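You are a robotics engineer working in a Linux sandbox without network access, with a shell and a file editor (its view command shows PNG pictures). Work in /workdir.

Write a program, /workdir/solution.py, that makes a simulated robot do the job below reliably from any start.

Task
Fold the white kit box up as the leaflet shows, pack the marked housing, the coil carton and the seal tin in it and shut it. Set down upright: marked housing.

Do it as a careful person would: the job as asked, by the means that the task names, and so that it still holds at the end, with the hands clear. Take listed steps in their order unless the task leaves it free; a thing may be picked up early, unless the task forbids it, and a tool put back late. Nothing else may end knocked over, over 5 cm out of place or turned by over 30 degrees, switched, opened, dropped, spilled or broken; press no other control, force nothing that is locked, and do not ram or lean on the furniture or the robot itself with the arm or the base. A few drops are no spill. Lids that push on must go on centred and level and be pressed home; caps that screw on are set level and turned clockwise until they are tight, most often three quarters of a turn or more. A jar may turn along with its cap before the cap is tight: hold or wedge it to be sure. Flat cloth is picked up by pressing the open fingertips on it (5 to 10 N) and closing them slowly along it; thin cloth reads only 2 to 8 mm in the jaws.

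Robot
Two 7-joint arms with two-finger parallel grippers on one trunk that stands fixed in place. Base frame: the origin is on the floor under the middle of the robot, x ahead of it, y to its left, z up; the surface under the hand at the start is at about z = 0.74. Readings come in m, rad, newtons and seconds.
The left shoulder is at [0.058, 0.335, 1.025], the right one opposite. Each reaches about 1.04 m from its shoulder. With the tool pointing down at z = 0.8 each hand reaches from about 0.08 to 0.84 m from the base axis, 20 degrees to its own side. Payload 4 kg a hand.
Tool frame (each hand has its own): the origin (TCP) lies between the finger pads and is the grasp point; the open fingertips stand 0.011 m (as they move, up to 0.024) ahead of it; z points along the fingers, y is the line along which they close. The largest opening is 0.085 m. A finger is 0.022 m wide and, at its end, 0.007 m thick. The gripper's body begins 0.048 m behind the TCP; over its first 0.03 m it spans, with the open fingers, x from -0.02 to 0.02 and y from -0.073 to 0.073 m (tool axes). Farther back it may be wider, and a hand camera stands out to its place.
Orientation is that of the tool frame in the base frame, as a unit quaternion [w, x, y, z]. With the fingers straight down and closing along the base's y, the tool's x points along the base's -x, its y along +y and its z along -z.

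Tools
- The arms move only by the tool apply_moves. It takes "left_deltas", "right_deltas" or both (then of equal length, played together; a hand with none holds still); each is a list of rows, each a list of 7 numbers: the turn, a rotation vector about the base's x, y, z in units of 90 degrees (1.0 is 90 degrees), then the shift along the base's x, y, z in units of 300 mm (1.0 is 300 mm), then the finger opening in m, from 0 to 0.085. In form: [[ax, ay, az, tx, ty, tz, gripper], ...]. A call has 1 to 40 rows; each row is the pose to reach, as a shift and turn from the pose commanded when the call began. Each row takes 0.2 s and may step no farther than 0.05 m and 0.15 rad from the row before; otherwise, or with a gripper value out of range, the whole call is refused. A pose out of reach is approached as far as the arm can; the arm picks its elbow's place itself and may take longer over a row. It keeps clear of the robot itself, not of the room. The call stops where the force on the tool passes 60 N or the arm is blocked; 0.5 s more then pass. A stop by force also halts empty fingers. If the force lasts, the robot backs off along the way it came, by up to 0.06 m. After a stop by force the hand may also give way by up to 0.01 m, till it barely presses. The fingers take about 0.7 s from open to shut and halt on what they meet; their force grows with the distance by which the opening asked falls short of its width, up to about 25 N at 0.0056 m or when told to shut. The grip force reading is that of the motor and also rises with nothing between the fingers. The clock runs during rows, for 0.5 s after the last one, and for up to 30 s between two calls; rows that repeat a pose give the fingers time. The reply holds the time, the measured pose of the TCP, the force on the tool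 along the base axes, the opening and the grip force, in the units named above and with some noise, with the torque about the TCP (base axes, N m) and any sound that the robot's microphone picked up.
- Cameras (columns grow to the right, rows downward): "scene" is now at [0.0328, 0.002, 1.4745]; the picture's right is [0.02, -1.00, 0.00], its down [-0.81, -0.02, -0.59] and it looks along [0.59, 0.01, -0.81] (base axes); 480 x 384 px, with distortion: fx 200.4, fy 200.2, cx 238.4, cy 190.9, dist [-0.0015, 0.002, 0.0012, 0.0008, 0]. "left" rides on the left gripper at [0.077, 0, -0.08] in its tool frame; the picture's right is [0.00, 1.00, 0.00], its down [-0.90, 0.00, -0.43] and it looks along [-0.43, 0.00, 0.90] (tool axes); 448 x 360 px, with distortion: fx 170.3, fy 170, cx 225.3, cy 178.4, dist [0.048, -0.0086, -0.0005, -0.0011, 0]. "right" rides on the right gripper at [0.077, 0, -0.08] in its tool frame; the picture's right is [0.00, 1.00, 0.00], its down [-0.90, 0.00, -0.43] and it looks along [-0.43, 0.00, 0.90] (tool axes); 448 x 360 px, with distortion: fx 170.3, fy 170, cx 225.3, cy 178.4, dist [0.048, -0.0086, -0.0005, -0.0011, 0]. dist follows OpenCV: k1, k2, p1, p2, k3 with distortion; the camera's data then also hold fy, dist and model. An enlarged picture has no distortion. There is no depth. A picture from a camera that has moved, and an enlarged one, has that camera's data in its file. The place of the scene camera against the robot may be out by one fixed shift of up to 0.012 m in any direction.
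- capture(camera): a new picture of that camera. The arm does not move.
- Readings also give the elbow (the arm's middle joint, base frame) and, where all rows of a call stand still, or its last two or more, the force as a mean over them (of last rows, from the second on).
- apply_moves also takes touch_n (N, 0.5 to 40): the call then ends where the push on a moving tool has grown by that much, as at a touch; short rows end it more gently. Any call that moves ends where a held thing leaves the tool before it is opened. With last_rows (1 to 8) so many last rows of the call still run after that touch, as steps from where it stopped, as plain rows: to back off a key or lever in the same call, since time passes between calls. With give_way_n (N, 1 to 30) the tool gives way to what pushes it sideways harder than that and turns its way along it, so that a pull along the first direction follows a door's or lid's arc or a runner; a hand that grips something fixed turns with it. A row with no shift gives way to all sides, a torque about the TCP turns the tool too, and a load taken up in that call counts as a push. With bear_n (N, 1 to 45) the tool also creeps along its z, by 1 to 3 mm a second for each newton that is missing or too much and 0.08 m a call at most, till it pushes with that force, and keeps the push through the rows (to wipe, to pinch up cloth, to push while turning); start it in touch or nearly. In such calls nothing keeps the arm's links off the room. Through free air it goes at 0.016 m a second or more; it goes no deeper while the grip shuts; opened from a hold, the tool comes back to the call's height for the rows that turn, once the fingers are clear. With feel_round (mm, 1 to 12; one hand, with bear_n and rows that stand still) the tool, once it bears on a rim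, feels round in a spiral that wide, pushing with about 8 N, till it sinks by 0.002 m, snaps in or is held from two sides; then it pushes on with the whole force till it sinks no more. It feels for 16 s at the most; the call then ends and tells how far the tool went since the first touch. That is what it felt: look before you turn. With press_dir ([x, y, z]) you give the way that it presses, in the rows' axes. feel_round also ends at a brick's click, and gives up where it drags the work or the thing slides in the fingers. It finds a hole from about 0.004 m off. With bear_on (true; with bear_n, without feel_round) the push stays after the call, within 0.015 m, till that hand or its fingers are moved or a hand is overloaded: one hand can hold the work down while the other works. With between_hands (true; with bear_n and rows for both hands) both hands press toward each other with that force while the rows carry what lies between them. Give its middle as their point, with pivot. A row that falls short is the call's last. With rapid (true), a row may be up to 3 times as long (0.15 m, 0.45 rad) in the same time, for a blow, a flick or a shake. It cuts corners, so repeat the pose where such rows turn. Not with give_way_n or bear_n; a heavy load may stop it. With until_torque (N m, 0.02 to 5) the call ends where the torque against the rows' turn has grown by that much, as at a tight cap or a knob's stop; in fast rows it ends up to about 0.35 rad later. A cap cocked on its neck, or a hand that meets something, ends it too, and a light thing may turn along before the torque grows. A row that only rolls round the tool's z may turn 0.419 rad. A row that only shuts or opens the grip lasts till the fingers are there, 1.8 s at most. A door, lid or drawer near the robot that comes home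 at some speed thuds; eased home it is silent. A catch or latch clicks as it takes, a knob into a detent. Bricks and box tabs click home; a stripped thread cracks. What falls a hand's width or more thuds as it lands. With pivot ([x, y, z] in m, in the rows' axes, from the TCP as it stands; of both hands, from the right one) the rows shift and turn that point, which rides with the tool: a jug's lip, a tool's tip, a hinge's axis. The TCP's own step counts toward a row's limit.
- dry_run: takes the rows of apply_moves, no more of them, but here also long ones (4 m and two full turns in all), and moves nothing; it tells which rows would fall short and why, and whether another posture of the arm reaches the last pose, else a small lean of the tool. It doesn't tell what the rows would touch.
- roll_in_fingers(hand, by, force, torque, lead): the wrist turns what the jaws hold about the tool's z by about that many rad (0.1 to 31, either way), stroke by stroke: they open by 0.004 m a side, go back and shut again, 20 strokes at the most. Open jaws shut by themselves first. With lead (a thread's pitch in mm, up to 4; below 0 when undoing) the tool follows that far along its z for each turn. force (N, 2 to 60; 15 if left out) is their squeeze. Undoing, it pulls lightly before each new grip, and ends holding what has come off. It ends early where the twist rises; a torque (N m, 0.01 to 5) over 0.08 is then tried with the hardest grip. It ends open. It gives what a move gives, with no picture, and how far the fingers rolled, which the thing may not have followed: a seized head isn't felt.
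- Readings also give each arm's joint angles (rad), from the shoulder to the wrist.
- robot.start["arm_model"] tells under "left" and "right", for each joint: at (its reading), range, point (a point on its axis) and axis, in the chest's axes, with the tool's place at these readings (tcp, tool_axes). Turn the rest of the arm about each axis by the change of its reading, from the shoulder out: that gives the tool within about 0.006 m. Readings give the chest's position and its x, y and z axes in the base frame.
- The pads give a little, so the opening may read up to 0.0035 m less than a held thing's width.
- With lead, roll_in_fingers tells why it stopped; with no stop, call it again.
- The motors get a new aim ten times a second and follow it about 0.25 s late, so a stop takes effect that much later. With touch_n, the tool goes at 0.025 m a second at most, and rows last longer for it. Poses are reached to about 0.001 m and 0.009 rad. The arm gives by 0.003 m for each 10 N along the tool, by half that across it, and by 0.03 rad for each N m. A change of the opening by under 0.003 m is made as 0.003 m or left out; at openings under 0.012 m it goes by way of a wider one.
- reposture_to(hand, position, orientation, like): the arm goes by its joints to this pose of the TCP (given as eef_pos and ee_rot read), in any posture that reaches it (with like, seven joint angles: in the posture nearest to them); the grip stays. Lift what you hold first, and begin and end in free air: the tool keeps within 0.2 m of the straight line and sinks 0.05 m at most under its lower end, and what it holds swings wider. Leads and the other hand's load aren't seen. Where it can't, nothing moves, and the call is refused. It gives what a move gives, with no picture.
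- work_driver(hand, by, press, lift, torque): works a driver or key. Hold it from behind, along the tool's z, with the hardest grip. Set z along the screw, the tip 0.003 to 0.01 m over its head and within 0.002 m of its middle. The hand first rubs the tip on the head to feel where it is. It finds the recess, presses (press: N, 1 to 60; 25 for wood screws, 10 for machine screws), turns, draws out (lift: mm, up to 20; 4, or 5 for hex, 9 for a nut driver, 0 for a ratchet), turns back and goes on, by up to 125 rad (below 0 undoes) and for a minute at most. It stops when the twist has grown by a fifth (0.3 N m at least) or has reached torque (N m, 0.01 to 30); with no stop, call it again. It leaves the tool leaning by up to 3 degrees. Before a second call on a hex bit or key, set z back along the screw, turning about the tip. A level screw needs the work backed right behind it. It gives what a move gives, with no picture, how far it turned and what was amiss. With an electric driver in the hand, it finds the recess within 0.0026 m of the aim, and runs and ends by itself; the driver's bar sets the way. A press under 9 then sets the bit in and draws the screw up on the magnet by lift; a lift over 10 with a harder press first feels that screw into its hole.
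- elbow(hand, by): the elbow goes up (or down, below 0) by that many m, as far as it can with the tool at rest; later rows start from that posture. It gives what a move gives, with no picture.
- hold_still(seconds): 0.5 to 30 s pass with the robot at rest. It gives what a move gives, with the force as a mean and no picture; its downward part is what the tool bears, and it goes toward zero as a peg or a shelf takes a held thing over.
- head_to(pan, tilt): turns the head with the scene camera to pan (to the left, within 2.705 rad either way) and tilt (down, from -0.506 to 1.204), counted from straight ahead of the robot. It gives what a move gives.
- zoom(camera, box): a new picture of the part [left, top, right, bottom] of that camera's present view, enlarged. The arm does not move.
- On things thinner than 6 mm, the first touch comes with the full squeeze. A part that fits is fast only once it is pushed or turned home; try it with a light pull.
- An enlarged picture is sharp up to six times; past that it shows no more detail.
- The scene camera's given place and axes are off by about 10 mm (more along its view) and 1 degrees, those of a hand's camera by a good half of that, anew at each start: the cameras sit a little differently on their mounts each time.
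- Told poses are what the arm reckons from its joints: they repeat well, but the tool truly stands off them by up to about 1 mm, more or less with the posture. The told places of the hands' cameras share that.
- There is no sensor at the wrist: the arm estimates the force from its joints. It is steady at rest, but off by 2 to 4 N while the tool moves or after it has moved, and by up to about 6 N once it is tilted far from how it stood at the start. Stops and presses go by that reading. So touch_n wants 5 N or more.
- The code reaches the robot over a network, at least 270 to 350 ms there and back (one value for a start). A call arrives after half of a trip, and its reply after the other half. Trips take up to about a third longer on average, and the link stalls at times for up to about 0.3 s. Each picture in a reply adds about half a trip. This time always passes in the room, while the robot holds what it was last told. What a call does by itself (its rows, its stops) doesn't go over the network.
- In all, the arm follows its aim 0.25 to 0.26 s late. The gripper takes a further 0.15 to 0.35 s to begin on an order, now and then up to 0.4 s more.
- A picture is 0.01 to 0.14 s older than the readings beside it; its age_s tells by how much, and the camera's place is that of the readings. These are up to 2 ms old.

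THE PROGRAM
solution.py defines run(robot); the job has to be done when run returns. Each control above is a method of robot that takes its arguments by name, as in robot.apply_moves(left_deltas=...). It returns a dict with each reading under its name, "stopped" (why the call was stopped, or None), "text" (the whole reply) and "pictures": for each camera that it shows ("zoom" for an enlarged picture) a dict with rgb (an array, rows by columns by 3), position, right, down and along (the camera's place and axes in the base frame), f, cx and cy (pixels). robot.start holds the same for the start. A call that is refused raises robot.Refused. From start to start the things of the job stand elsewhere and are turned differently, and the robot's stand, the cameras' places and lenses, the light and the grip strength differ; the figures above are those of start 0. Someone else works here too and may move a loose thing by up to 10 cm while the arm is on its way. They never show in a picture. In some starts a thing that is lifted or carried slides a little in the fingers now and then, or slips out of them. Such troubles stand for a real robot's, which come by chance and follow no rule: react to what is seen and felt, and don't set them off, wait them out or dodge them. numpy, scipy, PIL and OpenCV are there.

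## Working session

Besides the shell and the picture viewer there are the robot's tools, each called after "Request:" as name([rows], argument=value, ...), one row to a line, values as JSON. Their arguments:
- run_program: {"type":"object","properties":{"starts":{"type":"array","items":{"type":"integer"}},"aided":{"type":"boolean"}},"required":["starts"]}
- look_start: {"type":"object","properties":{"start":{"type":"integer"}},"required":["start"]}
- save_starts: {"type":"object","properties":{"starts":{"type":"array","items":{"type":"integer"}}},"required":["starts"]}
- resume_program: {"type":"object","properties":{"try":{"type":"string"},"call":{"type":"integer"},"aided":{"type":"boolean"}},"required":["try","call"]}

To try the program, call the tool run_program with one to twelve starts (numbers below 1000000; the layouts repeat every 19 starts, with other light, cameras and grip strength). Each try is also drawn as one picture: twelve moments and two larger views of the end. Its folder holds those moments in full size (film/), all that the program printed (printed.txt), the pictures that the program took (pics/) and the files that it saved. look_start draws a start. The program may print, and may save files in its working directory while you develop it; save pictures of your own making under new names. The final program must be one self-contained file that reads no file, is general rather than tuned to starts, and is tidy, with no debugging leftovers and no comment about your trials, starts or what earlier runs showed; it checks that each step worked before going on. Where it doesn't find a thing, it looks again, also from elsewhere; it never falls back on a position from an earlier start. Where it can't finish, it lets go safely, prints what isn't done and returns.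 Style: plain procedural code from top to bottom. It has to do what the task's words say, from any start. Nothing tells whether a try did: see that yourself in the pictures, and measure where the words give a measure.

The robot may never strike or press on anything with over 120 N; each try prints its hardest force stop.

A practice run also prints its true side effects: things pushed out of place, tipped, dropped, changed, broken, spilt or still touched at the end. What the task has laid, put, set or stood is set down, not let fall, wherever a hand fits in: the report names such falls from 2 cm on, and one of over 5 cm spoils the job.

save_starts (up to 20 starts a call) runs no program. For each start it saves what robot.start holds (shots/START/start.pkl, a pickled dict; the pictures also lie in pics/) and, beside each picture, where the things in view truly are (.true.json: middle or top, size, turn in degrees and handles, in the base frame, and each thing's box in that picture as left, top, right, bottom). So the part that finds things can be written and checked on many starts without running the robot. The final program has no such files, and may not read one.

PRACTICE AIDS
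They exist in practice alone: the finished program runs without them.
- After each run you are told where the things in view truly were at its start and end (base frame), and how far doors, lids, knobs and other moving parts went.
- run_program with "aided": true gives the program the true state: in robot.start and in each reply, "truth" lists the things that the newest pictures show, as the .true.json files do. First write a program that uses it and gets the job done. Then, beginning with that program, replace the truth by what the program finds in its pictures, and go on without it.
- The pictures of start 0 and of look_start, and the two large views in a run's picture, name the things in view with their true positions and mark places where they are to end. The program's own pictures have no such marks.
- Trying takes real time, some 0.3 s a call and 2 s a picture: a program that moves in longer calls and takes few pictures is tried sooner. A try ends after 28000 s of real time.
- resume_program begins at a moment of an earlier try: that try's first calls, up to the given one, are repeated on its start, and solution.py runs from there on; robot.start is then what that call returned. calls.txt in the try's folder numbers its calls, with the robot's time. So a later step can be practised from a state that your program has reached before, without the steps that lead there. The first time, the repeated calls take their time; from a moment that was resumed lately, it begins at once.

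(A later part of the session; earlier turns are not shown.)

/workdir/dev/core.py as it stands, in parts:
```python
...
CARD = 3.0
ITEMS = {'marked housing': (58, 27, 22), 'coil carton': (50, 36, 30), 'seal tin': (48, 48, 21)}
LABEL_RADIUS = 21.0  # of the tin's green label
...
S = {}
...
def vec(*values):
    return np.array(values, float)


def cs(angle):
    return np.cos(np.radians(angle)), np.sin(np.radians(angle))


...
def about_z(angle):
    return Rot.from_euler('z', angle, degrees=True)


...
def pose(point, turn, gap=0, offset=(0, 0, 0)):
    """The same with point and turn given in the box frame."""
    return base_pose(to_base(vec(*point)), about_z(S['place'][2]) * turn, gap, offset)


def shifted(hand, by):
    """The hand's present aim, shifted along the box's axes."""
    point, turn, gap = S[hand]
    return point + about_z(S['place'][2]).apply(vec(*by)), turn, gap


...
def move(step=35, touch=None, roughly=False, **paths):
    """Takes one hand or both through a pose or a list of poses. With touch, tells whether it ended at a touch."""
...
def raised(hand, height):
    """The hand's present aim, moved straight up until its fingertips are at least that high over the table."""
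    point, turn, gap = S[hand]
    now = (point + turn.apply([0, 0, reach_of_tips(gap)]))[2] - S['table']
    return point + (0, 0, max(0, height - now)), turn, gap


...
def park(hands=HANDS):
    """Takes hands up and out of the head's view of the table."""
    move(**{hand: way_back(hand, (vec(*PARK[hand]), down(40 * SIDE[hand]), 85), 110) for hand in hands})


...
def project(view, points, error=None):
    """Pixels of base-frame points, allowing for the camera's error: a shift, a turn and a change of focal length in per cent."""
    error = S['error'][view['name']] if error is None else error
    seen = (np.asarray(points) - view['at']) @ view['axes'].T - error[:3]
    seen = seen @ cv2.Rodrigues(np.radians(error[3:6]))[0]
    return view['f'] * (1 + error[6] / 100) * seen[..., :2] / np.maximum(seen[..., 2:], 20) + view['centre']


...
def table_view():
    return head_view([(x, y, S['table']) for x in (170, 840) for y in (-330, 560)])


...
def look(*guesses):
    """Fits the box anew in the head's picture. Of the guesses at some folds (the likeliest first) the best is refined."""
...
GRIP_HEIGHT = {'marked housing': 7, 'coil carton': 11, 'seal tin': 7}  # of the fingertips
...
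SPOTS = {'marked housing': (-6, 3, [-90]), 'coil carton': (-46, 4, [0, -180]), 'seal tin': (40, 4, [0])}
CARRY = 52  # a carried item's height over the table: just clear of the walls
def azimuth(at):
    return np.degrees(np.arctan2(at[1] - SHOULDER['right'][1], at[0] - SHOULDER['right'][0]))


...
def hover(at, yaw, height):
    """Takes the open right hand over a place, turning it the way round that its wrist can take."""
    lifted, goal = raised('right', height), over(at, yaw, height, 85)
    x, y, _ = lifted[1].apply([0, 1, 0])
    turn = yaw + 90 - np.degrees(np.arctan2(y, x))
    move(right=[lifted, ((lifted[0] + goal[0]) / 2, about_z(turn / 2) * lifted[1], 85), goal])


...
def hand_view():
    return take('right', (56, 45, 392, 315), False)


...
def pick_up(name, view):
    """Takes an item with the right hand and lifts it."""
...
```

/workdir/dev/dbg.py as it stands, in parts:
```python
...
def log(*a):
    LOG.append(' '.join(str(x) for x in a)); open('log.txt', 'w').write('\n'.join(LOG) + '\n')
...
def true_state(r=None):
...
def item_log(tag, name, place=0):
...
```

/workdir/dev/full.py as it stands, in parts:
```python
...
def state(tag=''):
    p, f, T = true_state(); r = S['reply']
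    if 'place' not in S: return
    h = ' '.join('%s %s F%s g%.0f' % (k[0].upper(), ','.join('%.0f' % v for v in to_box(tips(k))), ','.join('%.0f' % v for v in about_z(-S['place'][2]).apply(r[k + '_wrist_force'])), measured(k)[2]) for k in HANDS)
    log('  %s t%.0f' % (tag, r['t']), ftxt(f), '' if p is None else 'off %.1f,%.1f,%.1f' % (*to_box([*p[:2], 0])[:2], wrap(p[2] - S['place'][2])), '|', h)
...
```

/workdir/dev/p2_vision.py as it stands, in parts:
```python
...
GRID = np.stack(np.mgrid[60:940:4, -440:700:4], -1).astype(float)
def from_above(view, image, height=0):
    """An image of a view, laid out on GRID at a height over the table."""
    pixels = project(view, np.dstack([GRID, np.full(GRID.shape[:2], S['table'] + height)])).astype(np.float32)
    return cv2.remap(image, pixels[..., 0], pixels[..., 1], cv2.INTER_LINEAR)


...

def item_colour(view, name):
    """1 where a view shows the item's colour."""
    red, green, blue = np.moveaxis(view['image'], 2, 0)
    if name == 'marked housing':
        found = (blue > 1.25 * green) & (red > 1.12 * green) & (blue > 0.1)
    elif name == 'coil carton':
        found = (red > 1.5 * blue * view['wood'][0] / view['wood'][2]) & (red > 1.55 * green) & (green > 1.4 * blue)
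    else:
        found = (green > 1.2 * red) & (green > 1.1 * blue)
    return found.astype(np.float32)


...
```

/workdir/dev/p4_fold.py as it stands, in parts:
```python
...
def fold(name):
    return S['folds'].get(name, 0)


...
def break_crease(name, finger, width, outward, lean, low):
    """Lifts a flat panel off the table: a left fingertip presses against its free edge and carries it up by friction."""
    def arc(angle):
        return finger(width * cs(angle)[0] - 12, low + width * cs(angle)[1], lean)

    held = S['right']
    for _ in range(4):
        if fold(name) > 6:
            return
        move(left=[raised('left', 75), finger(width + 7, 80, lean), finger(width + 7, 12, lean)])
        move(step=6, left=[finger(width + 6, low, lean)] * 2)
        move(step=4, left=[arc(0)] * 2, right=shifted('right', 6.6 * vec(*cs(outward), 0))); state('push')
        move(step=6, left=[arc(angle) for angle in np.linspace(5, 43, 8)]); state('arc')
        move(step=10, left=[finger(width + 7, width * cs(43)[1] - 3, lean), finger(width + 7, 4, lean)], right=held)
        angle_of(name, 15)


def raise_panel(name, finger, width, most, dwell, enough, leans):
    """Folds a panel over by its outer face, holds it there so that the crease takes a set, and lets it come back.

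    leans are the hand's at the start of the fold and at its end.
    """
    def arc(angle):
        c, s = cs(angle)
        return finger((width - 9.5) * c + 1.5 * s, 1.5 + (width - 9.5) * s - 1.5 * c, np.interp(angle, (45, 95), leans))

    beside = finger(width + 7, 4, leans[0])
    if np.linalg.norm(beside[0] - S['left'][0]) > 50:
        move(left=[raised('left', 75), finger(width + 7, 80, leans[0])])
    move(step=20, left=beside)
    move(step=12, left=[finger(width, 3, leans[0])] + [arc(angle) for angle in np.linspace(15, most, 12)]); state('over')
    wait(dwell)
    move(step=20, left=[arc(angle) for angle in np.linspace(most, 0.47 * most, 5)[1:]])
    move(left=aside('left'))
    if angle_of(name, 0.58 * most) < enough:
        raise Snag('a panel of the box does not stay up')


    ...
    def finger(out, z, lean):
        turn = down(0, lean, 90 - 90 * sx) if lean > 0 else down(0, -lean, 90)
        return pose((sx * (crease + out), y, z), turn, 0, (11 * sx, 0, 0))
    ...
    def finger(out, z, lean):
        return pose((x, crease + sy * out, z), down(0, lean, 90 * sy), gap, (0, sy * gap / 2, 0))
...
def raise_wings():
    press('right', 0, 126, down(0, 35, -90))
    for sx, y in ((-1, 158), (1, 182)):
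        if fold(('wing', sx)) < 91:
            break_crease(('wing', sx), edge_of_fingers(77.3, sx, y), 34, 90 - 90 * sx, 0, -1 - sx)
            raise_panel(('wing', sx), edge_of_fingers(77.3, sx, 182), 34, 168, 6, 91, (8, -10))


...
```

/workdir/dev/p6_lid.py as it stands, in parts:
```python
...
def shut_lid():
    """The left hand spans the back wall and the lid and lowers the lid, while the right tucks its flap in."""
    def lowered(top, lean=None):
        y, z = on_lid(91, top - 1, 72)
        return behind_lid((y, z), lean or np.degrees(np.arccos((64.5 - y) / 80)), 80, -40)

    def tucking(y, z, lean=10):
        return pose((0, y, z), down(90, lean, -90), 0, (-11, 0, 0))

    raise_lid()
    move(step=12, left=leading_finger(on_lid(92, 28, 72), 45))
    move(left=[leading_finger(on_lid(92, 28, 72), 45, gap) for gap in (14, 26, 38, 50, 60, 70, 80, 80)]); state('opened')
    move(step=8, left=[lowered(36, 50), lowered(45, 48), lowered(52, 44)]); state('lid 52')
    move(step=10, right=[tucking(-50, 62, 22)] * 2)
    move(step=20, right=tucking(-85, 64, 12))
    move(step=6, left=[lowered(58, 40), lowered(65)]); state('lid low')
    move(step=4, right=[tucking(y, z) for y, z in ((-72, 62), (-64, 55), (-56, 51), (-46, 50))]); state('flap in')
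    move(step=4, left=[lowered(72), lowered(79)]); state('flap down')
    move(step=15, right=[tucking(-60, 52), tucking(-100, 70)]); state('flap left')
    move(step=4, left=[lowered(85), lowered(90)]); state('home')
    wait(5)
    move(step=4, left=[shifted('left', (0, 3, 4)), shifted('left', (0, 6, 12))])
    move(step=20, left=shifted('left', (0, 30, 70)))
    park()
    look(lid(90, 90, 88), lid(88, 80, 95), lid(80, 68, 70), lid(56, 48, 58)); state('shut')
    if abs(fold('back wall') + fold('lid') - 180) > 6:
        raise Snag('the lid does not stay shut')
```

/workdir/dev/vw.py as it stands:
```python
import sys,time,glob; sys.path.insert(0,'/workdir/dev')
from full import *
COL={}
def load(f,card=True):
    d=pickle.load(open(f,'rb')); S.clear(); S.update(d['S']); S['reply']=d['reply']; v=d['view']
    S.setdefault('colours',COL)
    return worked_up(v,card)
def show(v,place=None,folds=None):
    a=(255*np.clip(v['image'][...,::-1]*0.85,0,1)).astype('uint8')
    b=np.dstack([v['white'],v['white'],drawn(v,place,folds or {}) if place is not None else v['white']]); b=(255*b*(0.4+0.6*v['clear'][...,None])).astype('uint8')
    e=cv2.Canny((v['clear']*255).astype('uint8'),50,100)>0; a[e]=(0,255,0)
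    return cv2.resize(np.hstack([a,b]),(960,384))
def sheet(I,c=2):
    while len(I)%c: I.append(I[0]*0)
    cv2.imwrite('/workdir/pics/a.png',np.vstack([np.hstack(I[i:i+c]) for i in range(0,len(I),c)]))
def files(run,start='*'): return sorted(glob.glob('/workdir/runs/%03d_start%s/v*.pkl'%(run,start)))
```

```bash
cd /workdir; python3 - <<'E'
p='dev/p4_fold.py'; s=open(p).read()
a=s.index("    held = S['right']\n    for _ in range(4):"); b=s.index("def raise_panel")
s=s[:a]+'''    def pushed_back():
        return np.dot(S['reply']['left_wrist_force'][:2], cs(outward + S['place'][2]))

    held = S['right']
    for _ in range(5):
        if fold(name) > 10:
            return
        move(left=[raised('left', 75), finger(width + 7, 80, lean), finger(width + 7, 12, lean)])
        free = pushed_back()
        move(step=6, left=[finger(width + 6, low, lean)] * 2)
        move(step=4, left=[arc(0)] * 2, right=shifted('right', 6.6 * vec(*cs(outward), 0))); state('push')
        move(step=6, left=[arc(angle) for angle in np.linspace(5, 43, 8)]); state('arc')
        S['folds'][name] = 15 if pushed_back() - free > 5 else 2
        move(step=10, left=[finger(width + 7, width * cs(43)[1] - 3, lean), finger(width + 7, 4, lean)], right=held)
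        look()


'''+s[b:]
s=s.replace("if fold(('wing', sx)) < 91:","if fold(('wing', sx)) < 89:").replace("34, 168, 6, 91, (8, -10))","34, 161, 6, 89, (8, -10))")
open(p,'w').write(s)
p='dev/p6_lid.py'; s=open(p).read()
s=s.replace("if abs(fold('back wall') + fold('lid') - 180) > 6:","if fold('back wall') + fold('lid') < 175:")
open(p,'w').write(s)
E
for f in runs/047_start61 runs/051_start63 runs/044_start21; do echo == $f; grep -B5 -A4 -E "SNAG.*(fingers|stand)" $f/log.txt | cut -c1-170; done; sed -n '/PACK THE M/,/PACK THE C/p' runs/051_start39/log.txt | cut -c1-170
```

```text
== runs/047_start61
  grip ousing t420 in tool [ 0.8 -0.8 15.2] box [ 102.3 -290.8   15.9] yaw 163 tilt=0 g28.1 F23 fz0 tipz 8.6
  lift ousing t421 in tool [ 0.6 -0.9 15. ] box [ 102.3 -290.8   67.9] yaw 163 tilt=0 g28.1 F23 fz-2 tipz 60.4
   STOP stopped in row 9 (right hand): the held thing left the tool; the comma
  look v43 moved 2.5 q0.92 s0.78 err -0.7,-1.7,-0.1
  carried ousing t428 in tool [-140.    52.3   65.8] box [  46.6 -137.3   15.9] yaw 125 tilt=0 g16.4 F0 fz1 tipz 58.6
SNAG pack the marked housing the marked housing is not in the fingers
  look v45 moved 1.3 q0.93 s1.00 err -1.0,-1.5,-0.2
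  sight ousing t441 err [0.2 2.  0.1] box [  47.  -137.1   15.9] yaw 125 tilt=0 g84.8 F0 fz0 tipz 74.7
  sight ousing t444 err [ 0.8  0.5 -0.5] box [  47.  -137.1   15.9] yaw 125 tilt=0 g84.8 F0 fz1 tipz 74.9
  grip ousing t452 in tool [-0.9 -0.1 14.2] box [  48.  -137.1   15.9] yaw 125 tilt=0 g28.1 F23 fz-1 tipz 7.6
== runs/051_start63
  look v56 moved 0.4 q0.92 s1.00 err -1.0,-1.5,-0.6
  packed [-44.8   3.8]
PACK THE SEAL TIN
  sight al tin t556 err [  0.1   0.2 -79.1] box [ -13.1 -278.6   10.2] yaw -102 tilt=0 g85.0 F0 fz2 tipz 74.6
  grip al tin t564 in tool [-44.4  51.5  27.6] box [   9.5 -213.8   10.2] yaw -104 tilt=0 g35.9 F0 fz2 tipz 6.5
SNAG pack the seal tin the seal tin is not in the fingers
  look v61 moved 1.7 q0.92 s1.00 err -0.9,-1.4,-0.5
  sight al tin t576 err [ 0.1  1.  12.3] box [   9.6 -213.8   10.2] yaw -104 tilt=0 g85.0 F0 fz1 tipz 73.5
  grip al tin t584 in tool [ 2.  -0.3 17.7] box [   8.6 -212.8   10.2] yaw -105 tilt=0 g47.5 F35 fz2 tipz 8.1
  lift al tin t586 in tool [ 1.2 -0.  17.9] box [   8.6 -212.8   62.2] yaw -105 tilt=0 g47.5 F35 fz1 tipz 60.1
== runs/044_start21
PACK THE MARKED HOUSING
  sight ousing t452 err [ 0.4 -1.3 -0.2] box [ 145.5 -161.9   16.1] yaw -128 tilt=0 g85.0 F0 fz-2 tipz 75.2
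  sight ousing t458 err [-1.2 -3.1 -0.2] box [ 145.5 -161.9   16.1] yaw -128 tilt=0 g85.0 F0 fz-1 tipz 75.3
  grip ousing t466 in tool [ 2.8  0.2 14.5] box [ 146.5 -162.8   16.1] yaw -128 tilt=0 g28.0 F29 fz-2 tipz 8.0
  lift ousing t468 in tool [ 2.5 -0.2 14.4] box [ 146.5 -162.8   68.1] yaw -128 tilt=0 g28.0 F28 fz-2 tipz 59.9
  look v45 moved 3.2 q0.92 s0.77 err -1.0,-0.7,-0.2
  carried ousing t472 in tool [ 3.2  0.4 14.4] box [-5.4  5.9 68.1] yaw -90 tilt=0 g28.0 F29 fz-3 tipz 59.9
  down ousing t476 in tool [ 2.5  0.1 14.1] box [-5.4  4.9 19.1] yaw -90 tilt=0 g28.0 F28 fz-1 tipz 10.6
  released ousing t480 in tool [ 2.8  0.1 78.3] box [-5.4  5.9 19.1] yaw -90 tilt=0 g33.9 F0 fz-4 tipz 75.4
  cap 0.11549006168608636
  look v47 moved 0.2 q0.93 s1.00 err -1.0,-0.4,-0.4
  packed [-8.3  0.8]
PACK THE COIL CARTON
```

```bash
cd /workdir; cat >> dev/dbg.py <<'E'
def drop(name, x, y):
    pick_up(name, table_view())
    yaw = S['held']['yaw']
    turn = about_z(min(SPOTS[name][2], key=lambda goal: abs(goal - yaw)) - yaw) * S['right'][1]
    w = S['held']['width']
    move(step=25, right=pose((x, y, GRIP_HEIGHT[name] + CARRY), turn, w - 12))
    move(right=[(*S['right'][:2], w + 16)] * 7); S['held'] = None
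    move(right=raised('right', 110)); park(); table_view(); item_log('dropped at %d' % y, name)
def truth_views(name):
    table_view(); t = true_state()[2].get(name)
    if t is None: log('unseen', name); return
    at = 1000 * vec(*t['centre'])[:2]
    for k in (0, 60, 120, 175):
        hover(at, azimuth(at) - 12 - k, 85); hand_view()
    log(name, 'views to', D['n'], t); park()
E
cat > dev/dropx.sh <<'E'
python3 /workdir/dev/mk.py "
for name, x, d in zip(ITEMS, (0, -50, 48), ($1, $2, $3)): drop(name, x, -58 + d)
for name in ITEMS: truth_views(name)
" 51:59 'pack the marked housing'
E
sh dev/dropx.sh -15 -15 -15
```

```text
/workdir/runs/051_start59 412.6 call ['178']
```

Request:
resume_program(try="051_start59", call=178, aided=true)

```text
start 59: the program ran to its end; ended at 567 s after 74 calls; force stops 0; side effects: kit housing was dropped, not set down; marked housing was let fall 5 cm into its place; coil carton was let fall 4 cm into its place; picture: runs/052_start59/film.png
truly, at the start (base frame, m): white kit box middle [0.402, 0.226, 0.741], turned -9.0 degrees; marked housing middle [0.545, -0.005, 0.756], turned -150.0 degrees; white kit box inside top [0.403, 0.227, 0.743], turned -9.0 degrees; coil carton middle [0.263, 0.018, 0.755], turned 80.0 degrees; seal tin middle [0.271, -0.143, 0.75], turned 60.0 degrees; white kit box right lid wing middle [0.519, 0.374, 0.741], turned to 0.0 degrees (shut 90.0, open 0.0); white kit box lid middle [0.427, 0.385, 0.741], turned to -0.0 degrees (shut 90.0, open 0.0); white kit box right back ear middle [0.517, 0.292, 0.741], turned to 0.0 degrees (shut 90.0, open 0.0); white kit box lid flap middle [0.438, 0.458, 0.741], turned to 0.0 degrees (shut 90.0, open 0.0); leaflet middle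 [0.695, 0.298, 0.873], turned -85.0 degrees; white kit box back wall middle [0.415, 0.308, 0.741], turned to -0.0 degrees (shut 90.0, open 0.0); white kit box left lid wing middle [0.336, 0.402, 0.741], turned to 0.0 degrees (shut 90.0, open 0.0); white kit box right side middle [0.504, 0.21, 0.741], turned to 0.0 degrees (shut 90.0, open 0.0); white kit box left back ear middle [0.313, 0.323, 0.741], turned to 0.0 degrees (shut 90.0, open 0.0); white kit box left side middle [0.301, 0.241, 0.741], turned to 0.0 degrees (shut 90.0, open 0.0); white kit box right front ear middle [0.491, 0.126, 0.741], turned to -0.0 degrees (shut 90.0, open 0.0)
truly, at the end (base frame, m): white kit box middle [0.416, 0.208, 0.741], turned -1.0 degrees; marked housing middle [0.444, 0.086, 0.754], turned 75.0 degrees; white kit box inside top [0.416, 0.21, 0.743], turned -1.0 degrees; coil carton middle [0.365, 0.123, 0.765], turned 89.0 degrees; seal tin middle [0.598, 0.067, 0.764], turned -18.0 degrees; white kit box lid flap middle [0.421, 0.435, 0.756], turned to 56.7 degrees (shut 90.0, open 0.0); white kit box left lid wing middle [0.346, 0.374, 0.757], turned to 101.2 degrees (shut 90.0, open 0.0); red air hose middle [0.41, -0.335, 0.743]; white kit box lid middle [0.42, 0.37, 0.742], turned to -0.0 degrees (shut 90.0, open 0.0); white kit box right lid wing middle [0.494, 0.371, 0.757], turned to 100.6 degrees (shut 90.0, open 0.0); red plug middle [0.291, -0.365, 0.747], turned -90.0 degrees; yellow plug middle [0.291, -0.425, 0.747], turned -90.0 degrees; red plug middle [0.291, -0.305, 0.747], turned -90.0 degrees; white kit box left back ear middle [0.36, 0.269, 0.763], turned to 88.1 degrees (shut 90.0, open 0.0); white kit box back wall middle [0.418, 0.292, 0.741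], turned to 0.0 degrees (shut 90.0, open 0.0); white kit box right back ear middle [0.475, 0.266, 0.763], turned to 88.5 degrees (shut 90.0, open 0.0)
truly, parts that move: white kit box right lid wing turns from 90 (shut) to 0 (open) degrees: 0 at the start, 0 to 170 on the way, 100.6 at the end; white kit box lid turns from 90 (shut) to 0 (open) degrees: -0 at the start, -0.1 to 0.2 on the way, -0 at the end; white kit box right back ear turns from 90 (shut) to 0 (open) degrees: 0 at the start, -4.2 to 155.1 on the way, 88.5 at the end; white kit box lid flap turns from 90 (shut) to 0 (open) degrees: 0 at the start, 0 to 101.5 on the way, 56.7 at the end; white kit box back wall turns from 90 (shut) to 0 (open) degrees: -0 at the start, -0.7 to 1 on the way, 0 at the end; white kit box left lid wing turns from 90 (shut) to 0 (open) degrees: 0 at the start, 0 to 171 on the way, 101.2 at the end; white kit box right side turns from 90 (shut) to 0 (open) degrees: 0 at the start, 0 to 136.4 on the way, 89.7 at the end; white kit box left back ear turns from 90 (shut) to 0 (open) degrees: 0 at the start, -5.9 to 155 on the way, 88.1 at the end
```

```bash
cd /workdir; grep -E "dropped|views|unseen|ERR" -A0 runs/052*/log.txt | cut -c1-330; sh dev/dropx.sh 15 15 15
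```

```text
  dropped at -73 ousing t446 in tool [266.8 385.1 245.4] box [  30.4 -122.5   13.7] yaw 77 tilt=90 g85.0 F0 fz-0 tipz 249.4
--
  dropped at -73 carton t477 in tool [348.1 364.  233.6] box [-49.6 -88.8  24.7] yaw 91 tilt=90 g85.0 F0 fz0 tipz 249.9
--
  dropped at -73 al tin t504 in tool [135.3 470.  233.6] box [ 185.  -137.9   23.7] yaw -16 tilt=88 g85.0 F0 fz-1 tipz 249.6
marked housing views to 16 {'name': 'marked housing', 'centre': [0.444, 0.086, 0.754], 'size': [0.06, 0.028, 0.032], 'yaw': 75.0, 'tilt': 90, 'foot_top_z': [0.74, 0.768]}
coil carton views to 21 {'name': 'coil carton', 'centre': [0.365, 0.123, 0.765], 'size': [0.05, 0.036, 0.03], 'yaw': 89.0, 'tilt': 90, 'foot_top_z': [0.74, 0.79]}
seal tin views to 26 {'name': 'seal tin', 'centre': [0.598, 0.067, 0.764], 'size': [0.048, 0.048, 0.021], 'yaw': -18.0, 'tilt': 88, 'foot_top_z': [0.73, 0.798]}
/workdir/runs/051_start59 412.6 call ['178']
```

Request:
resume_program(try="051_start59", call=178, aided=true)

```text
start 59: the program ran to its end; ended at 567 s after 74 calls; force stops 0; side effects: coil carton was let fall 4 cm into its place; seal tin was let fall 4 cm into its place; picture: runs/053_start59/film.png
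truly, at the start (base frame, m): white kit box middle [0.402, 0.226, 0.741], turned -9.0 degrees; marked housing middle [0.545, -0.005, 0.756], turned -150.0 degrees; white kit box inside top [0.403, 0.227, 0.743], turned -9.0 degrees; coil carton middle [0.263, 0.018, 0.755], turned 80.0 degrees; seal tin middle [0.271, -0.143, 0.75], turned 60.0 degrees; white kit box right lid wing middle [0.519, 0.374, 0.741], turned to 0.0 degrees (shut 90.0, open 0.0); white kit box lid middle [0.427, 0.385, 0.741], turned to -0.0 degrees (shut 90.0, open 0.0); white kit box right back ear middle [0.517, 0.292, 0.741], turned to 0.0 degrees (shut 90.0, open 0.0); white kit box lid flap middle [0.438, 0.458, 0.741], turned to 0.0 degrees (shut 90.0, open 0.0); leaflet middle [0.695, 0.298, 0.873], turned -85.0 degrees; white kit box back wall middle [0.415, 0.308, 0.741], turned to -0.0 degrees (shut 90.0, open 0.0); white kit box left lid wing middle [0.336, 0.402, 0.741], turned to 0.0 degrees (shut 90.0, open 0.0); white kit box right side middle [0.504, 0.21, 0.741], turned to 0.0 degrees (shut 90.0, open 0.0); white kit box left back ear middle [0.313, 0.323, 0.741], turned to 0.0 degrees (shut 90.0, open 0.0); white kit box left side middle [0.301, 0.241, 0.741], turned to 0.0 degrees (shut 90.0, open 0.0); white kit box right front ear middle [0.491, 0.126, 0.741], turned to -0.0 degrees (shut 90.0, open 0.0)
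truly, at the end (base frame, m): white kit box middle [0.416, 0.206, 0.741], turned -1.0 degrees; marked housing middle [0.416, 0.181, 0.776], turned -91.0 degrees; white kit box inside top [0.416, 0.208, 0.743], turned -1.0 degrees; coil carton middle [0.367, 0.188, 0.768], turned -82.0 degrees; seal tin middle [0.464, 0.216, 0.753], turned -29.0 degrees; white kit box lid flap middle [0.421, 0.433, 0.756], turned to 56.7 degrees (shut 90.0, open 0.0); white kit box left lid wing middle [0.346, 0.372, 0.757], turned to 101.2 degrees (shut 90.0, open 0.0); red air hose middle [0.41, -0.335, 0.743]; white kit box lid middle [0.42, 0.368, 0.742], turned to 0.1 degrees (shut 90.0, open 0.0); white kit box right lid wing middle [0.494, 0.368, 0.757], turned to 100.6 degrees (shut 90.0, open 0.0); red plug middle [0.291, -0.365, 0.747], turned -90.0 degrees; yellow plug middle [0.291, -0.425, 0.747], turned -90.0 degrees; red plug middle [0.291, -0.305, 0.747], turned -90.0 degrees; white kit box left back ear middle [0.36, 0.267, 0.763], turned to 88.1 degrees (shut 90.0, open 0.0); white kit box back wall middle [0.418, 0.29, 0.741], turned to 0.0 degrees (shut 90.0, open 0.0); white kit box right back ear middle [0.474, 0.264, 0.763], turned to 88.5 degrees (shut 90.0, open 0.0)
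truly, parts that move: white kit box right lid wing turns from 90 (shut) to 0 (open) degrees: 0 at the start, 0 to 100.6 on the way, 100.6 at the end; white kit box lid turns from 90 (shut) to 0 (open) degrees: -0 at the start, -0 to 0.2 on the way, 0.1 at the end; white kit box right back ear turns from 90 (shut) to 0 (open) degrees: 0 at the start, 0 to 88.5 on the way, 88.5 at the end; white kit box lid flap turns from 90 (shut) to 0 (open) degrees: 0 at the start, 0 to 56.7 on the way, 56.7 at the end; white kit box back wall turns from 90 (shut) to 0 (open) degrees: -0 at the start, -0 to -0 on the way, 0 at the end; white kit box left lid wing turns from 90 (shut) to 0 (open) degrees: 0 at the start, 0 to 101.2 on the way, 101.2 at the end; white kit box right side turns from 90 (shut) to 0 (open) degrees: 0 at the start, 0 to 89.7 on the way, 89.7 at the end; white kit box left back ear turns from 90 (shut) to 0 (open) degrees: 0 at the start, 0 to 88.2 on the way, 88.1 at the end
```

```bash
cd /workdir; grep -E "dropped|unseen|ERR" -A0 runs/053*/log.txt | cut -c1-330; cat > dev/w15.py <<'E'
import sys; sys.path.insert(0,'/workdir/dev')
from vw import *
I=[]
for r in sys.argv[1:]:
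    fs=files(int(r))
    for k in (-14,-12,-8,-3):
        d=pickle.load(open(fs[k],'rb')); I.append(cv2.resize(d['view']['rgb'][...,::-1],(320,257)))
sheet(I,4)
E
python3 dev/w15.py 52 53
```

```text
  dropped at -43 ousing t447 in tool [347.4 438.3 223.3] box [ -0.3 -30.4  35.7] yaw -90 tilt=50 g85.0 F0 fz0 tipz 249.3
--
  dropped at -43 carton t478 in tool [389.  414.  233.7] box [-49.5 -23.8  27.7] yaw -60 tilt=90 g85.0 F0 fz-0 tipz 249.8
--
  dropped at -43 al tin t504 in tool [330.4 499.7 248.1] box [46.6  7.1 12.7] yaw -27 tilt=180 g85.0 F0 fz-1 tipz 250.5
```

View /workdir/pics/a.png

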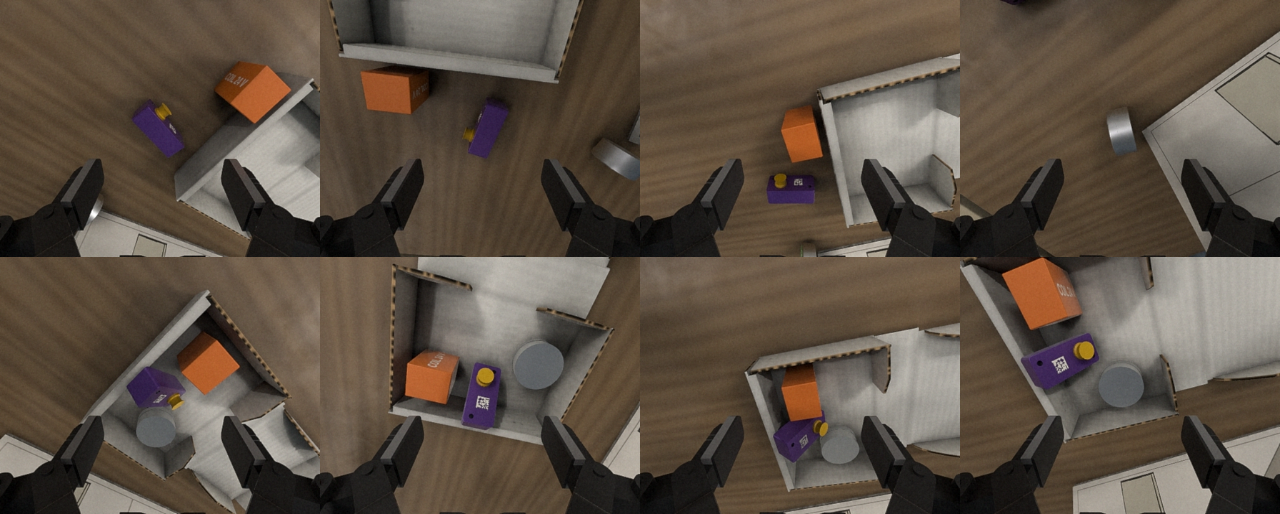

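```bash
cd /workdir; cat > dev/w16.py <<'E'
import sys; sys.path.insert(0,'/workdir/dev')
from vw import *
I=[]
for r,k in ((52,-5),(52,-4),(52,-2),(53,-5),(53,-4),(53,-2)):
    v=load(files(r)[k],False); im=cv2.GaussianBlur(v['image'],(0,0),1.2)
    t=true_state()[2]['seal tin']; c=project(v,1000*vec(*t['centre'])).astype(int); h=40 if v['name']=='scene' else 80
    sl=np.s_[max(0,c[1]-h):c[1]+h,max(0,c[0]-h):c[0]+h]
    ratio=im[...,2]/im[...,0]
    print(r,k,v['name'],(im[c[1],c[0]]*100).round(),'wood',(v['wood']*100).round())
    I+= [cv2.resize((255*np.clip(im[sl][...,::-1]*.85,0,1)).astype('uint8'),(200,200)), cv2.resize(cv2.applyColorMap((255*np.clip((ratio[sl]-0.8)/0.5,0,1)).astype('uint8'),cv2.COLORMAP_JET),(200,200))]
sheet(I,6)
E
python3 dev/w16.py; for f in runs/04[4-7]*/log.txt runs/051*/log.txt; do awk -v f=$f '/^  (grip|lift|carried|down) /{match($0,/in tool \[[^]]*\]/); s=substr($0,RSTART+9,RLENGTH-10); split(s,a," "); if($1=="grip"){z=a[3];x=a[1]} else if((a[3]-z>2||a[1]-x>2||x-a[1]>2)) print f,$0}' $f; done | cut -c1-170
```

```text
52 -5 scene [75. 79. 82.] wood [53. 44. 34.]
52 -4 right [89. 92. 92.] wood [49. 40. 31.]
52 -2 right [65. 64. 64.] wood [49. 40. 31.]
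53 -5 scene [56. 59. 63.] wood [53. 44. 34.]
53 -4 right [65. 69. 73.] wood [49. 40. 31.]
53 -2 right [70. 73. 76.] wood [49. 40. 31.]
runs/044_start21/log.txt   lift ousing t106 in tool [ 0.4  1.4 65.7] box [ 146.5 -202.3   15.9] yaw -158 tilt=0 g16.4 F0 fz-0 tipz 58.5
runs/044_start21/log.txt   carried ousing t110 in tool [-205.3  151.7   66.5] box [ 146.5 -202.3   15.9] yaw -158 tilt=0 g16.4 F0 fz0 tipz 58.1
runs/044_start21/log.txt   lift al tin t191 in tool [ 7.9 -2.5 69.8] box [-126.7 -343.5    9.9] yaw 62 tilt=0 g35.9 F0 fz-0 tipz 58.5
runs/044_start21/log.txt   carried al tin t195 in tool [ 169.7 -349.1   31. ] box [-126.7 -343.5    9.9] yaw 62 tilt=0 g35.9 F0 fz1 tipz 58.7
runs/047_start53/log.txt   lift ousing t424 in tool [ 0.9 -0.5 66.5] box [  90.6 -326.2   16. ] yaw 163 tilt=0 g16.0 F0 fz-1 tipz 59.4
runs/047_start61/log.txt   carried ousing t428 in tool [-140.    52.3   65.8] box [  46.6 -137.3   15.9] yaw 125 tilt=0 g16.4 F0 fz1 tipz 58.6
runs/051_start62/log.txt   carried carton t620 in tool [ 1.9 -0.3 17. ] box [-44.7   3.6  66.6] yaw -91 tilt=0 g50.4 F37 fz0 tipz 63.9
runs/051_start62/log.txt   down carton t623 in tool [ 1.7  0.2 17.4] box [-44.7   3.6  17.6] yaw -91 tilt=0 g50.4 F36 fz1 tipz 15.3
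```

View /workdir/pics/a.png

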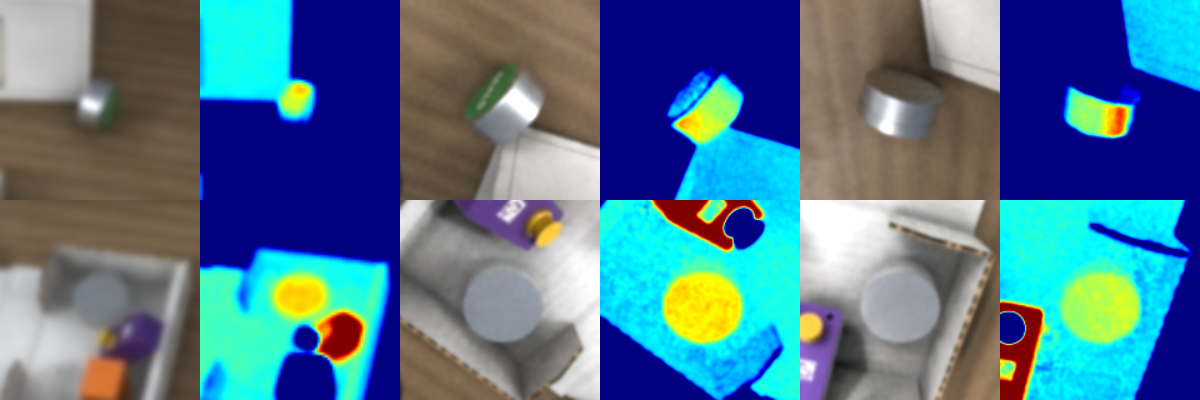

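```bash
cd /workdir; cp dev/p2_vision.py dev/old_p2.txt; python3 - <<'E'
p='dev/p2_vision.py'; s=open(p).read()
a=s.index("def item_colour")
s=s[:a]+'''WAYS = np.array(cs(np.arange(0, 360, 10)))


def item_colour(view, name, any_way=False):
    """1 where a view shows the item's colour. A tin that may lie any way is also known by its metal, which is bluer than card."""
    red, green, blue = np.moveaxis(view['image'], 2, 0)
    if name == 'marked housing':
        found = (blue > 1.25 * green) & (red > 1.12 * green) & (blue > 0.1)
    elif name == 'coil carton':
        found = (red > 1.5 * blue * view['wood'][0] / view['wood'][2]) & (red > 1.55 * green) & (green > 1.4 * blue)
    else:
        found = (green > 1.2 * red) & (green > 1.1 * blue)
        if any_way:
            red, green, blue = np.moveaxis(cv2.GaussianBlur(view['image'], (0, 0), 1.2), 2, 0)
            found |= (blue > 1.05 * red) & (blue < 1.3 * red) & (green > red) & (red > 0.25)
    return found.astype(np.float32)


def cap_colour(view):
    """1 where a view shows the yellow cap on the housing's top."""
    red, green, blue = np.moveaxis(view['image'], 2, 0)
    return ((green > 2 * blue) & (green > 0.65 * red) & (red > 0.4)).astype(np.float32)


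def spot(view, name, any_way=False):
    """Roughly where an item stands, or None."""
    seen = from_above(view, view['clear'] * item_colour(view, name, any_way), 0.7 * ITEMS[name][2]) > 0.5
    seen = cv2.morphologyEx(seen.astype(np.uint8), cv2.MORPH_CLOSE, np.ones((3, 3)))
    count, labels, stats, _ = cv2.connectedComponentsWithStats(cv2.morphologyEx(seen, cv2.MORPH_OPEN, np.ones((3, 3))))
    blobs = [(stats[i, 4], *GRID[labels == i].mean(0)) for i in range(1, count) if stats[i, 4] > 25 and stats[i, 2:4].max() < 26]
    blobs = [blob for blob in blobs if blob[2] < 480 and not (any_way and np.hypot(*(blob[1:] - S['place'][:2])) > 420)]
    return vec(*max(blobs)[1:]) if blobs else None


def largest_patch(mask, least):
    """The pixels of a mask's largest patch; None if it is too small."""
    mask = cv2.morphologyEx(mask.astype(np.uint8), cv2.MORPH_OPEN, np.ones((3, 3)))
    count, labels, stats, _ = cv2.connectedComponentsWithStats(cv2.dilate(mask, np.ones((7, 7))))
    if count < 2 or stats[1:, 4].max() < least:
        return None
    return np.argwhere(mask * (labels == 1 + stats[1:, 4].argmax()))[:, ::-1]


def shape_of(name):
    """Points about an item's middle whose hull is its shape."""
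    length, width, height = ITEMS[name]
    rim = length / 2 * WAYS.T if name == 'seal tin' else [(x * length / 2, y * width / 2) for x in (-1, 1) for y in (-1, 1)]
    return np.array([(x, y, z * height / 2) for x, y in rim for z in (-1, 1)])


def overhang(view, points, pixels):
    """How far the outline of some points stands out over a patch of pixels, in each of the WAYS."""
    depth = (points.mean(0) - view['at']) @ view['axes'][2]
    return ((project(view, points) @ WAYS).max(0) - (pixels @ WAYS).max(0) - 0.5) * depth / view['f']


def fit_standing(view, name, floor):
    """The middle and turn of an upright item, from the outline of its colour in a close view; None unless it is seen whole."""
    height = ITEMS[name][2]
    shape = np.c_[LABEL_RADIUS * WAYS.T, np.full(36, height / 2)] if name == 'seal tin' else shape_of(name)
    level = S['table'] + floor + height / 2
    pixels = largest_patch(item_colour(view, name), 300)
    if pixels is None:
        return None
    ray = np.r_[(pixels.mean(0) - view['centre']) / view['f'], 1] @ view['axes']
    x, y, _ = view['at'] + ray * (level - view['at'][2]) / ray[2]
    fits = [least_squares(lambda v: overhang(view, about_z(v[2]).apply(shape) + (*v[:2], level), pixels), (x, y, yaw), loss='soft_l1')
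            for yaw in (0, 45, 90, 135)]
    best = min(fits, key=lambda fit: fit.cost)
    D['fit'] = best.fun
    return (vec(*best.x[:2], level), about_z(best.x[2])) if np.abs(best.fun).mean() < 1.8 else None


def patches_near(views, masks, at, radius, least):
    """The views that show a patch of their mask near a point, each with that patch's hull."""
    found = []
    for view, mask in zip(views, masks):
        reach = radius * view['f'] / np.linalg.norm(at - view['at'])
        near = cv2.circle(np.zeros_like(mask), project(view, at).astype(int).tolist(), int(reach), 1, -1)
        pixels = largest_patch(mask * near, least)
        if pixels is not None:
            found.append((view, cv2.convexHull(pixels.astype(np.int32))[:, 0]))
    return found


def fit_tumbled(views, name, at):
    """The middle and turn of an item that may lie any way, from its outline in several views; None if they do not agree."""
    shape, near = shape_of(name), vec(*at, S['table'] + 22)
    seen = patches_near(views, [item_colour(view, name, True) for view in views], near, 60, 300)
    if len(seen) < 3:
        return None

    def misfit(values):
        points = Rot.from_rotvec(values[3:], degrees=True).apply(shape) + values[:3]
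        rest = np.concatenate([overhang(view, points, pixels) for view, pixels in seen])
        # Where the shape stands out, the item may be hidden.
        return np.r_[np.where(rest > 0, np.arctan(rest / 1.5) * 1.5, rest), 3 * (points[:, 2].min() - S['table'] - CARD / 2)]

    starts = [about_z(yaw) * Rot.from_euler('xy', lying, degrees=True) for yaw in (0, 45, 90, 135)
              for lying in ((0, 0), (90, 0), (0, 90), (0, 45), (0, -45))]
    best = min((least_squares(misfit, np.r_[near, start.as_rotvec(degrees=True)], loss='soft_l1', max_nfev=30) for start in starts),
               key=lambda fit: fit.cost)
    D['fit'] = best.fun
    if np.abs(best.fun).mean() > 1.6:
        return None
    middle, (along, across, up) = best.x[:3], Rot.from_rotvec(best.x[3:], degrees=True).as_matrix().T
    if name == 'marked housing':
        caps = patches_near(views, [cap_colour(view) for view in views], middle, 36, 250)
        cap = least_squares(lambda p: np.r_[np.ravel([project(view, p) - (pixels.min(0) + pixels.max(0)) / 2 for view, pixels in caps]),
                                            0.2 * (p - middle + (0, 0, 2))], middle).x
        up = max((up, -up, across, -across), key=lambda way: way @ (cap - middle))
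    elif up[2] < 0:
        up = -up
    if name == 'seal tin':
        along = np.cross(np.cross((0, 0, 1), up), up)
    return middle, Rot.align_vectors([up, along / np.linalg.norm(along)], [(0, 0, 1), (1, 0, 0)])[0]
'''
open(p,'w').write(s)
E
python3 dev/mk.py JOB; cat > dev/w17.py <<'E'
import sys; sys.path.insert(0,'/workdir/dev')
from vw import *
I=[]
for r in map(int,sys.argv[1:]):
    fs=files(r)
    for k,name in zip((-15,-10,-5),ITEMS):
        hv=load(fs[k],False); t=true_state()[2][name]; c=1000*vec(*t['centre']); at=spot(hv,name,True)
        print(r,name,'spot err',None if at is None else at-c[:2],end=' ')
        vs=[load(fs[k+i],False) for i in range(1,5)]; t0=time.time()
        o=fit_tumbled(vs,name,c[:2]+(6,-6)); print('res %.2f %.1fs'%(np.abs(D['fit']).mean(),time.time()-t0),end=' ')
        if o is None: print(None); continue
        m,q=o; up=q.apply([0,0,1]); print('err',m-c,'tilt %.0f/%s'%(np.degrees(np.arccos(up[2])),t.get('tilt')),'up',up,'x',q.apply([1,0,0]),t['yaw'])
        for v in vs[:2]:
            a=(255*np.clip(v['image'][...,::-1]*.85,0,1)).astype('uint8').copy(); P=project(v,q.apply(shape_of(name))+m)
            cv2.polylines(a,[cv2.convexHull(P.astype(np.int32))],True,(0,255,0),1); p0,p1=project(v,np.array([m,m+30*up])).astype(int); cv2.line(a,tuple(p0),tuple(p1),(0,0,255),2)
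            I.append(cv2.getRectSubPix(a,(160,160),tuple(map(float,p0))))
sheet(I,6)
E
python3 dev/w17.py 52 53
```

```text
52 marked housing spot err [6.3 1.6] res 0.56 0.6s err [ 3.9 -0.9  0.9] tilt 92/90 up [-1.   0.3 -0. ] x [0.3 1.  0. ] 75.0
52 coil carton spot err [4.2 3.5] res 0.87 0.6s err [ 0.2  1.2 -0.3] tilt 90/90 up [0. 1. 0.] x [ 0.  0. -1.] 89.0
52 seal tin spot err [-521.2  241.7] res 1.56 0.7s err [-6.3  1.7  3.1] tilt 79/88 up [-0.4 -0.9  0.2] x [-0.1 -0.2 -1. ] -18.0
53 marked housing spot err [13.3 -4.5] res 0.63 0.7s err [-1.1 -3.1 -3.5] tilt 52/48 up [0.  0.8 0.6] x [ 0.   0.6 -0.8] -91.0
53 coil carton spot err [6.3 2.7] res 0.98 0.6s err [-1.   0.7 -0.4] tilt 89/90 up [0. 1. 0.] x [ 0.  0. -1.] -82.0
53 seal tin spot err [3. 2.] res 0.99 0.6s err [-0.6  0.9  0.7] tilt 3/180 up [ 0. -0.  1.] x [ 0.9 -0.5 -0.1] -29.0
```

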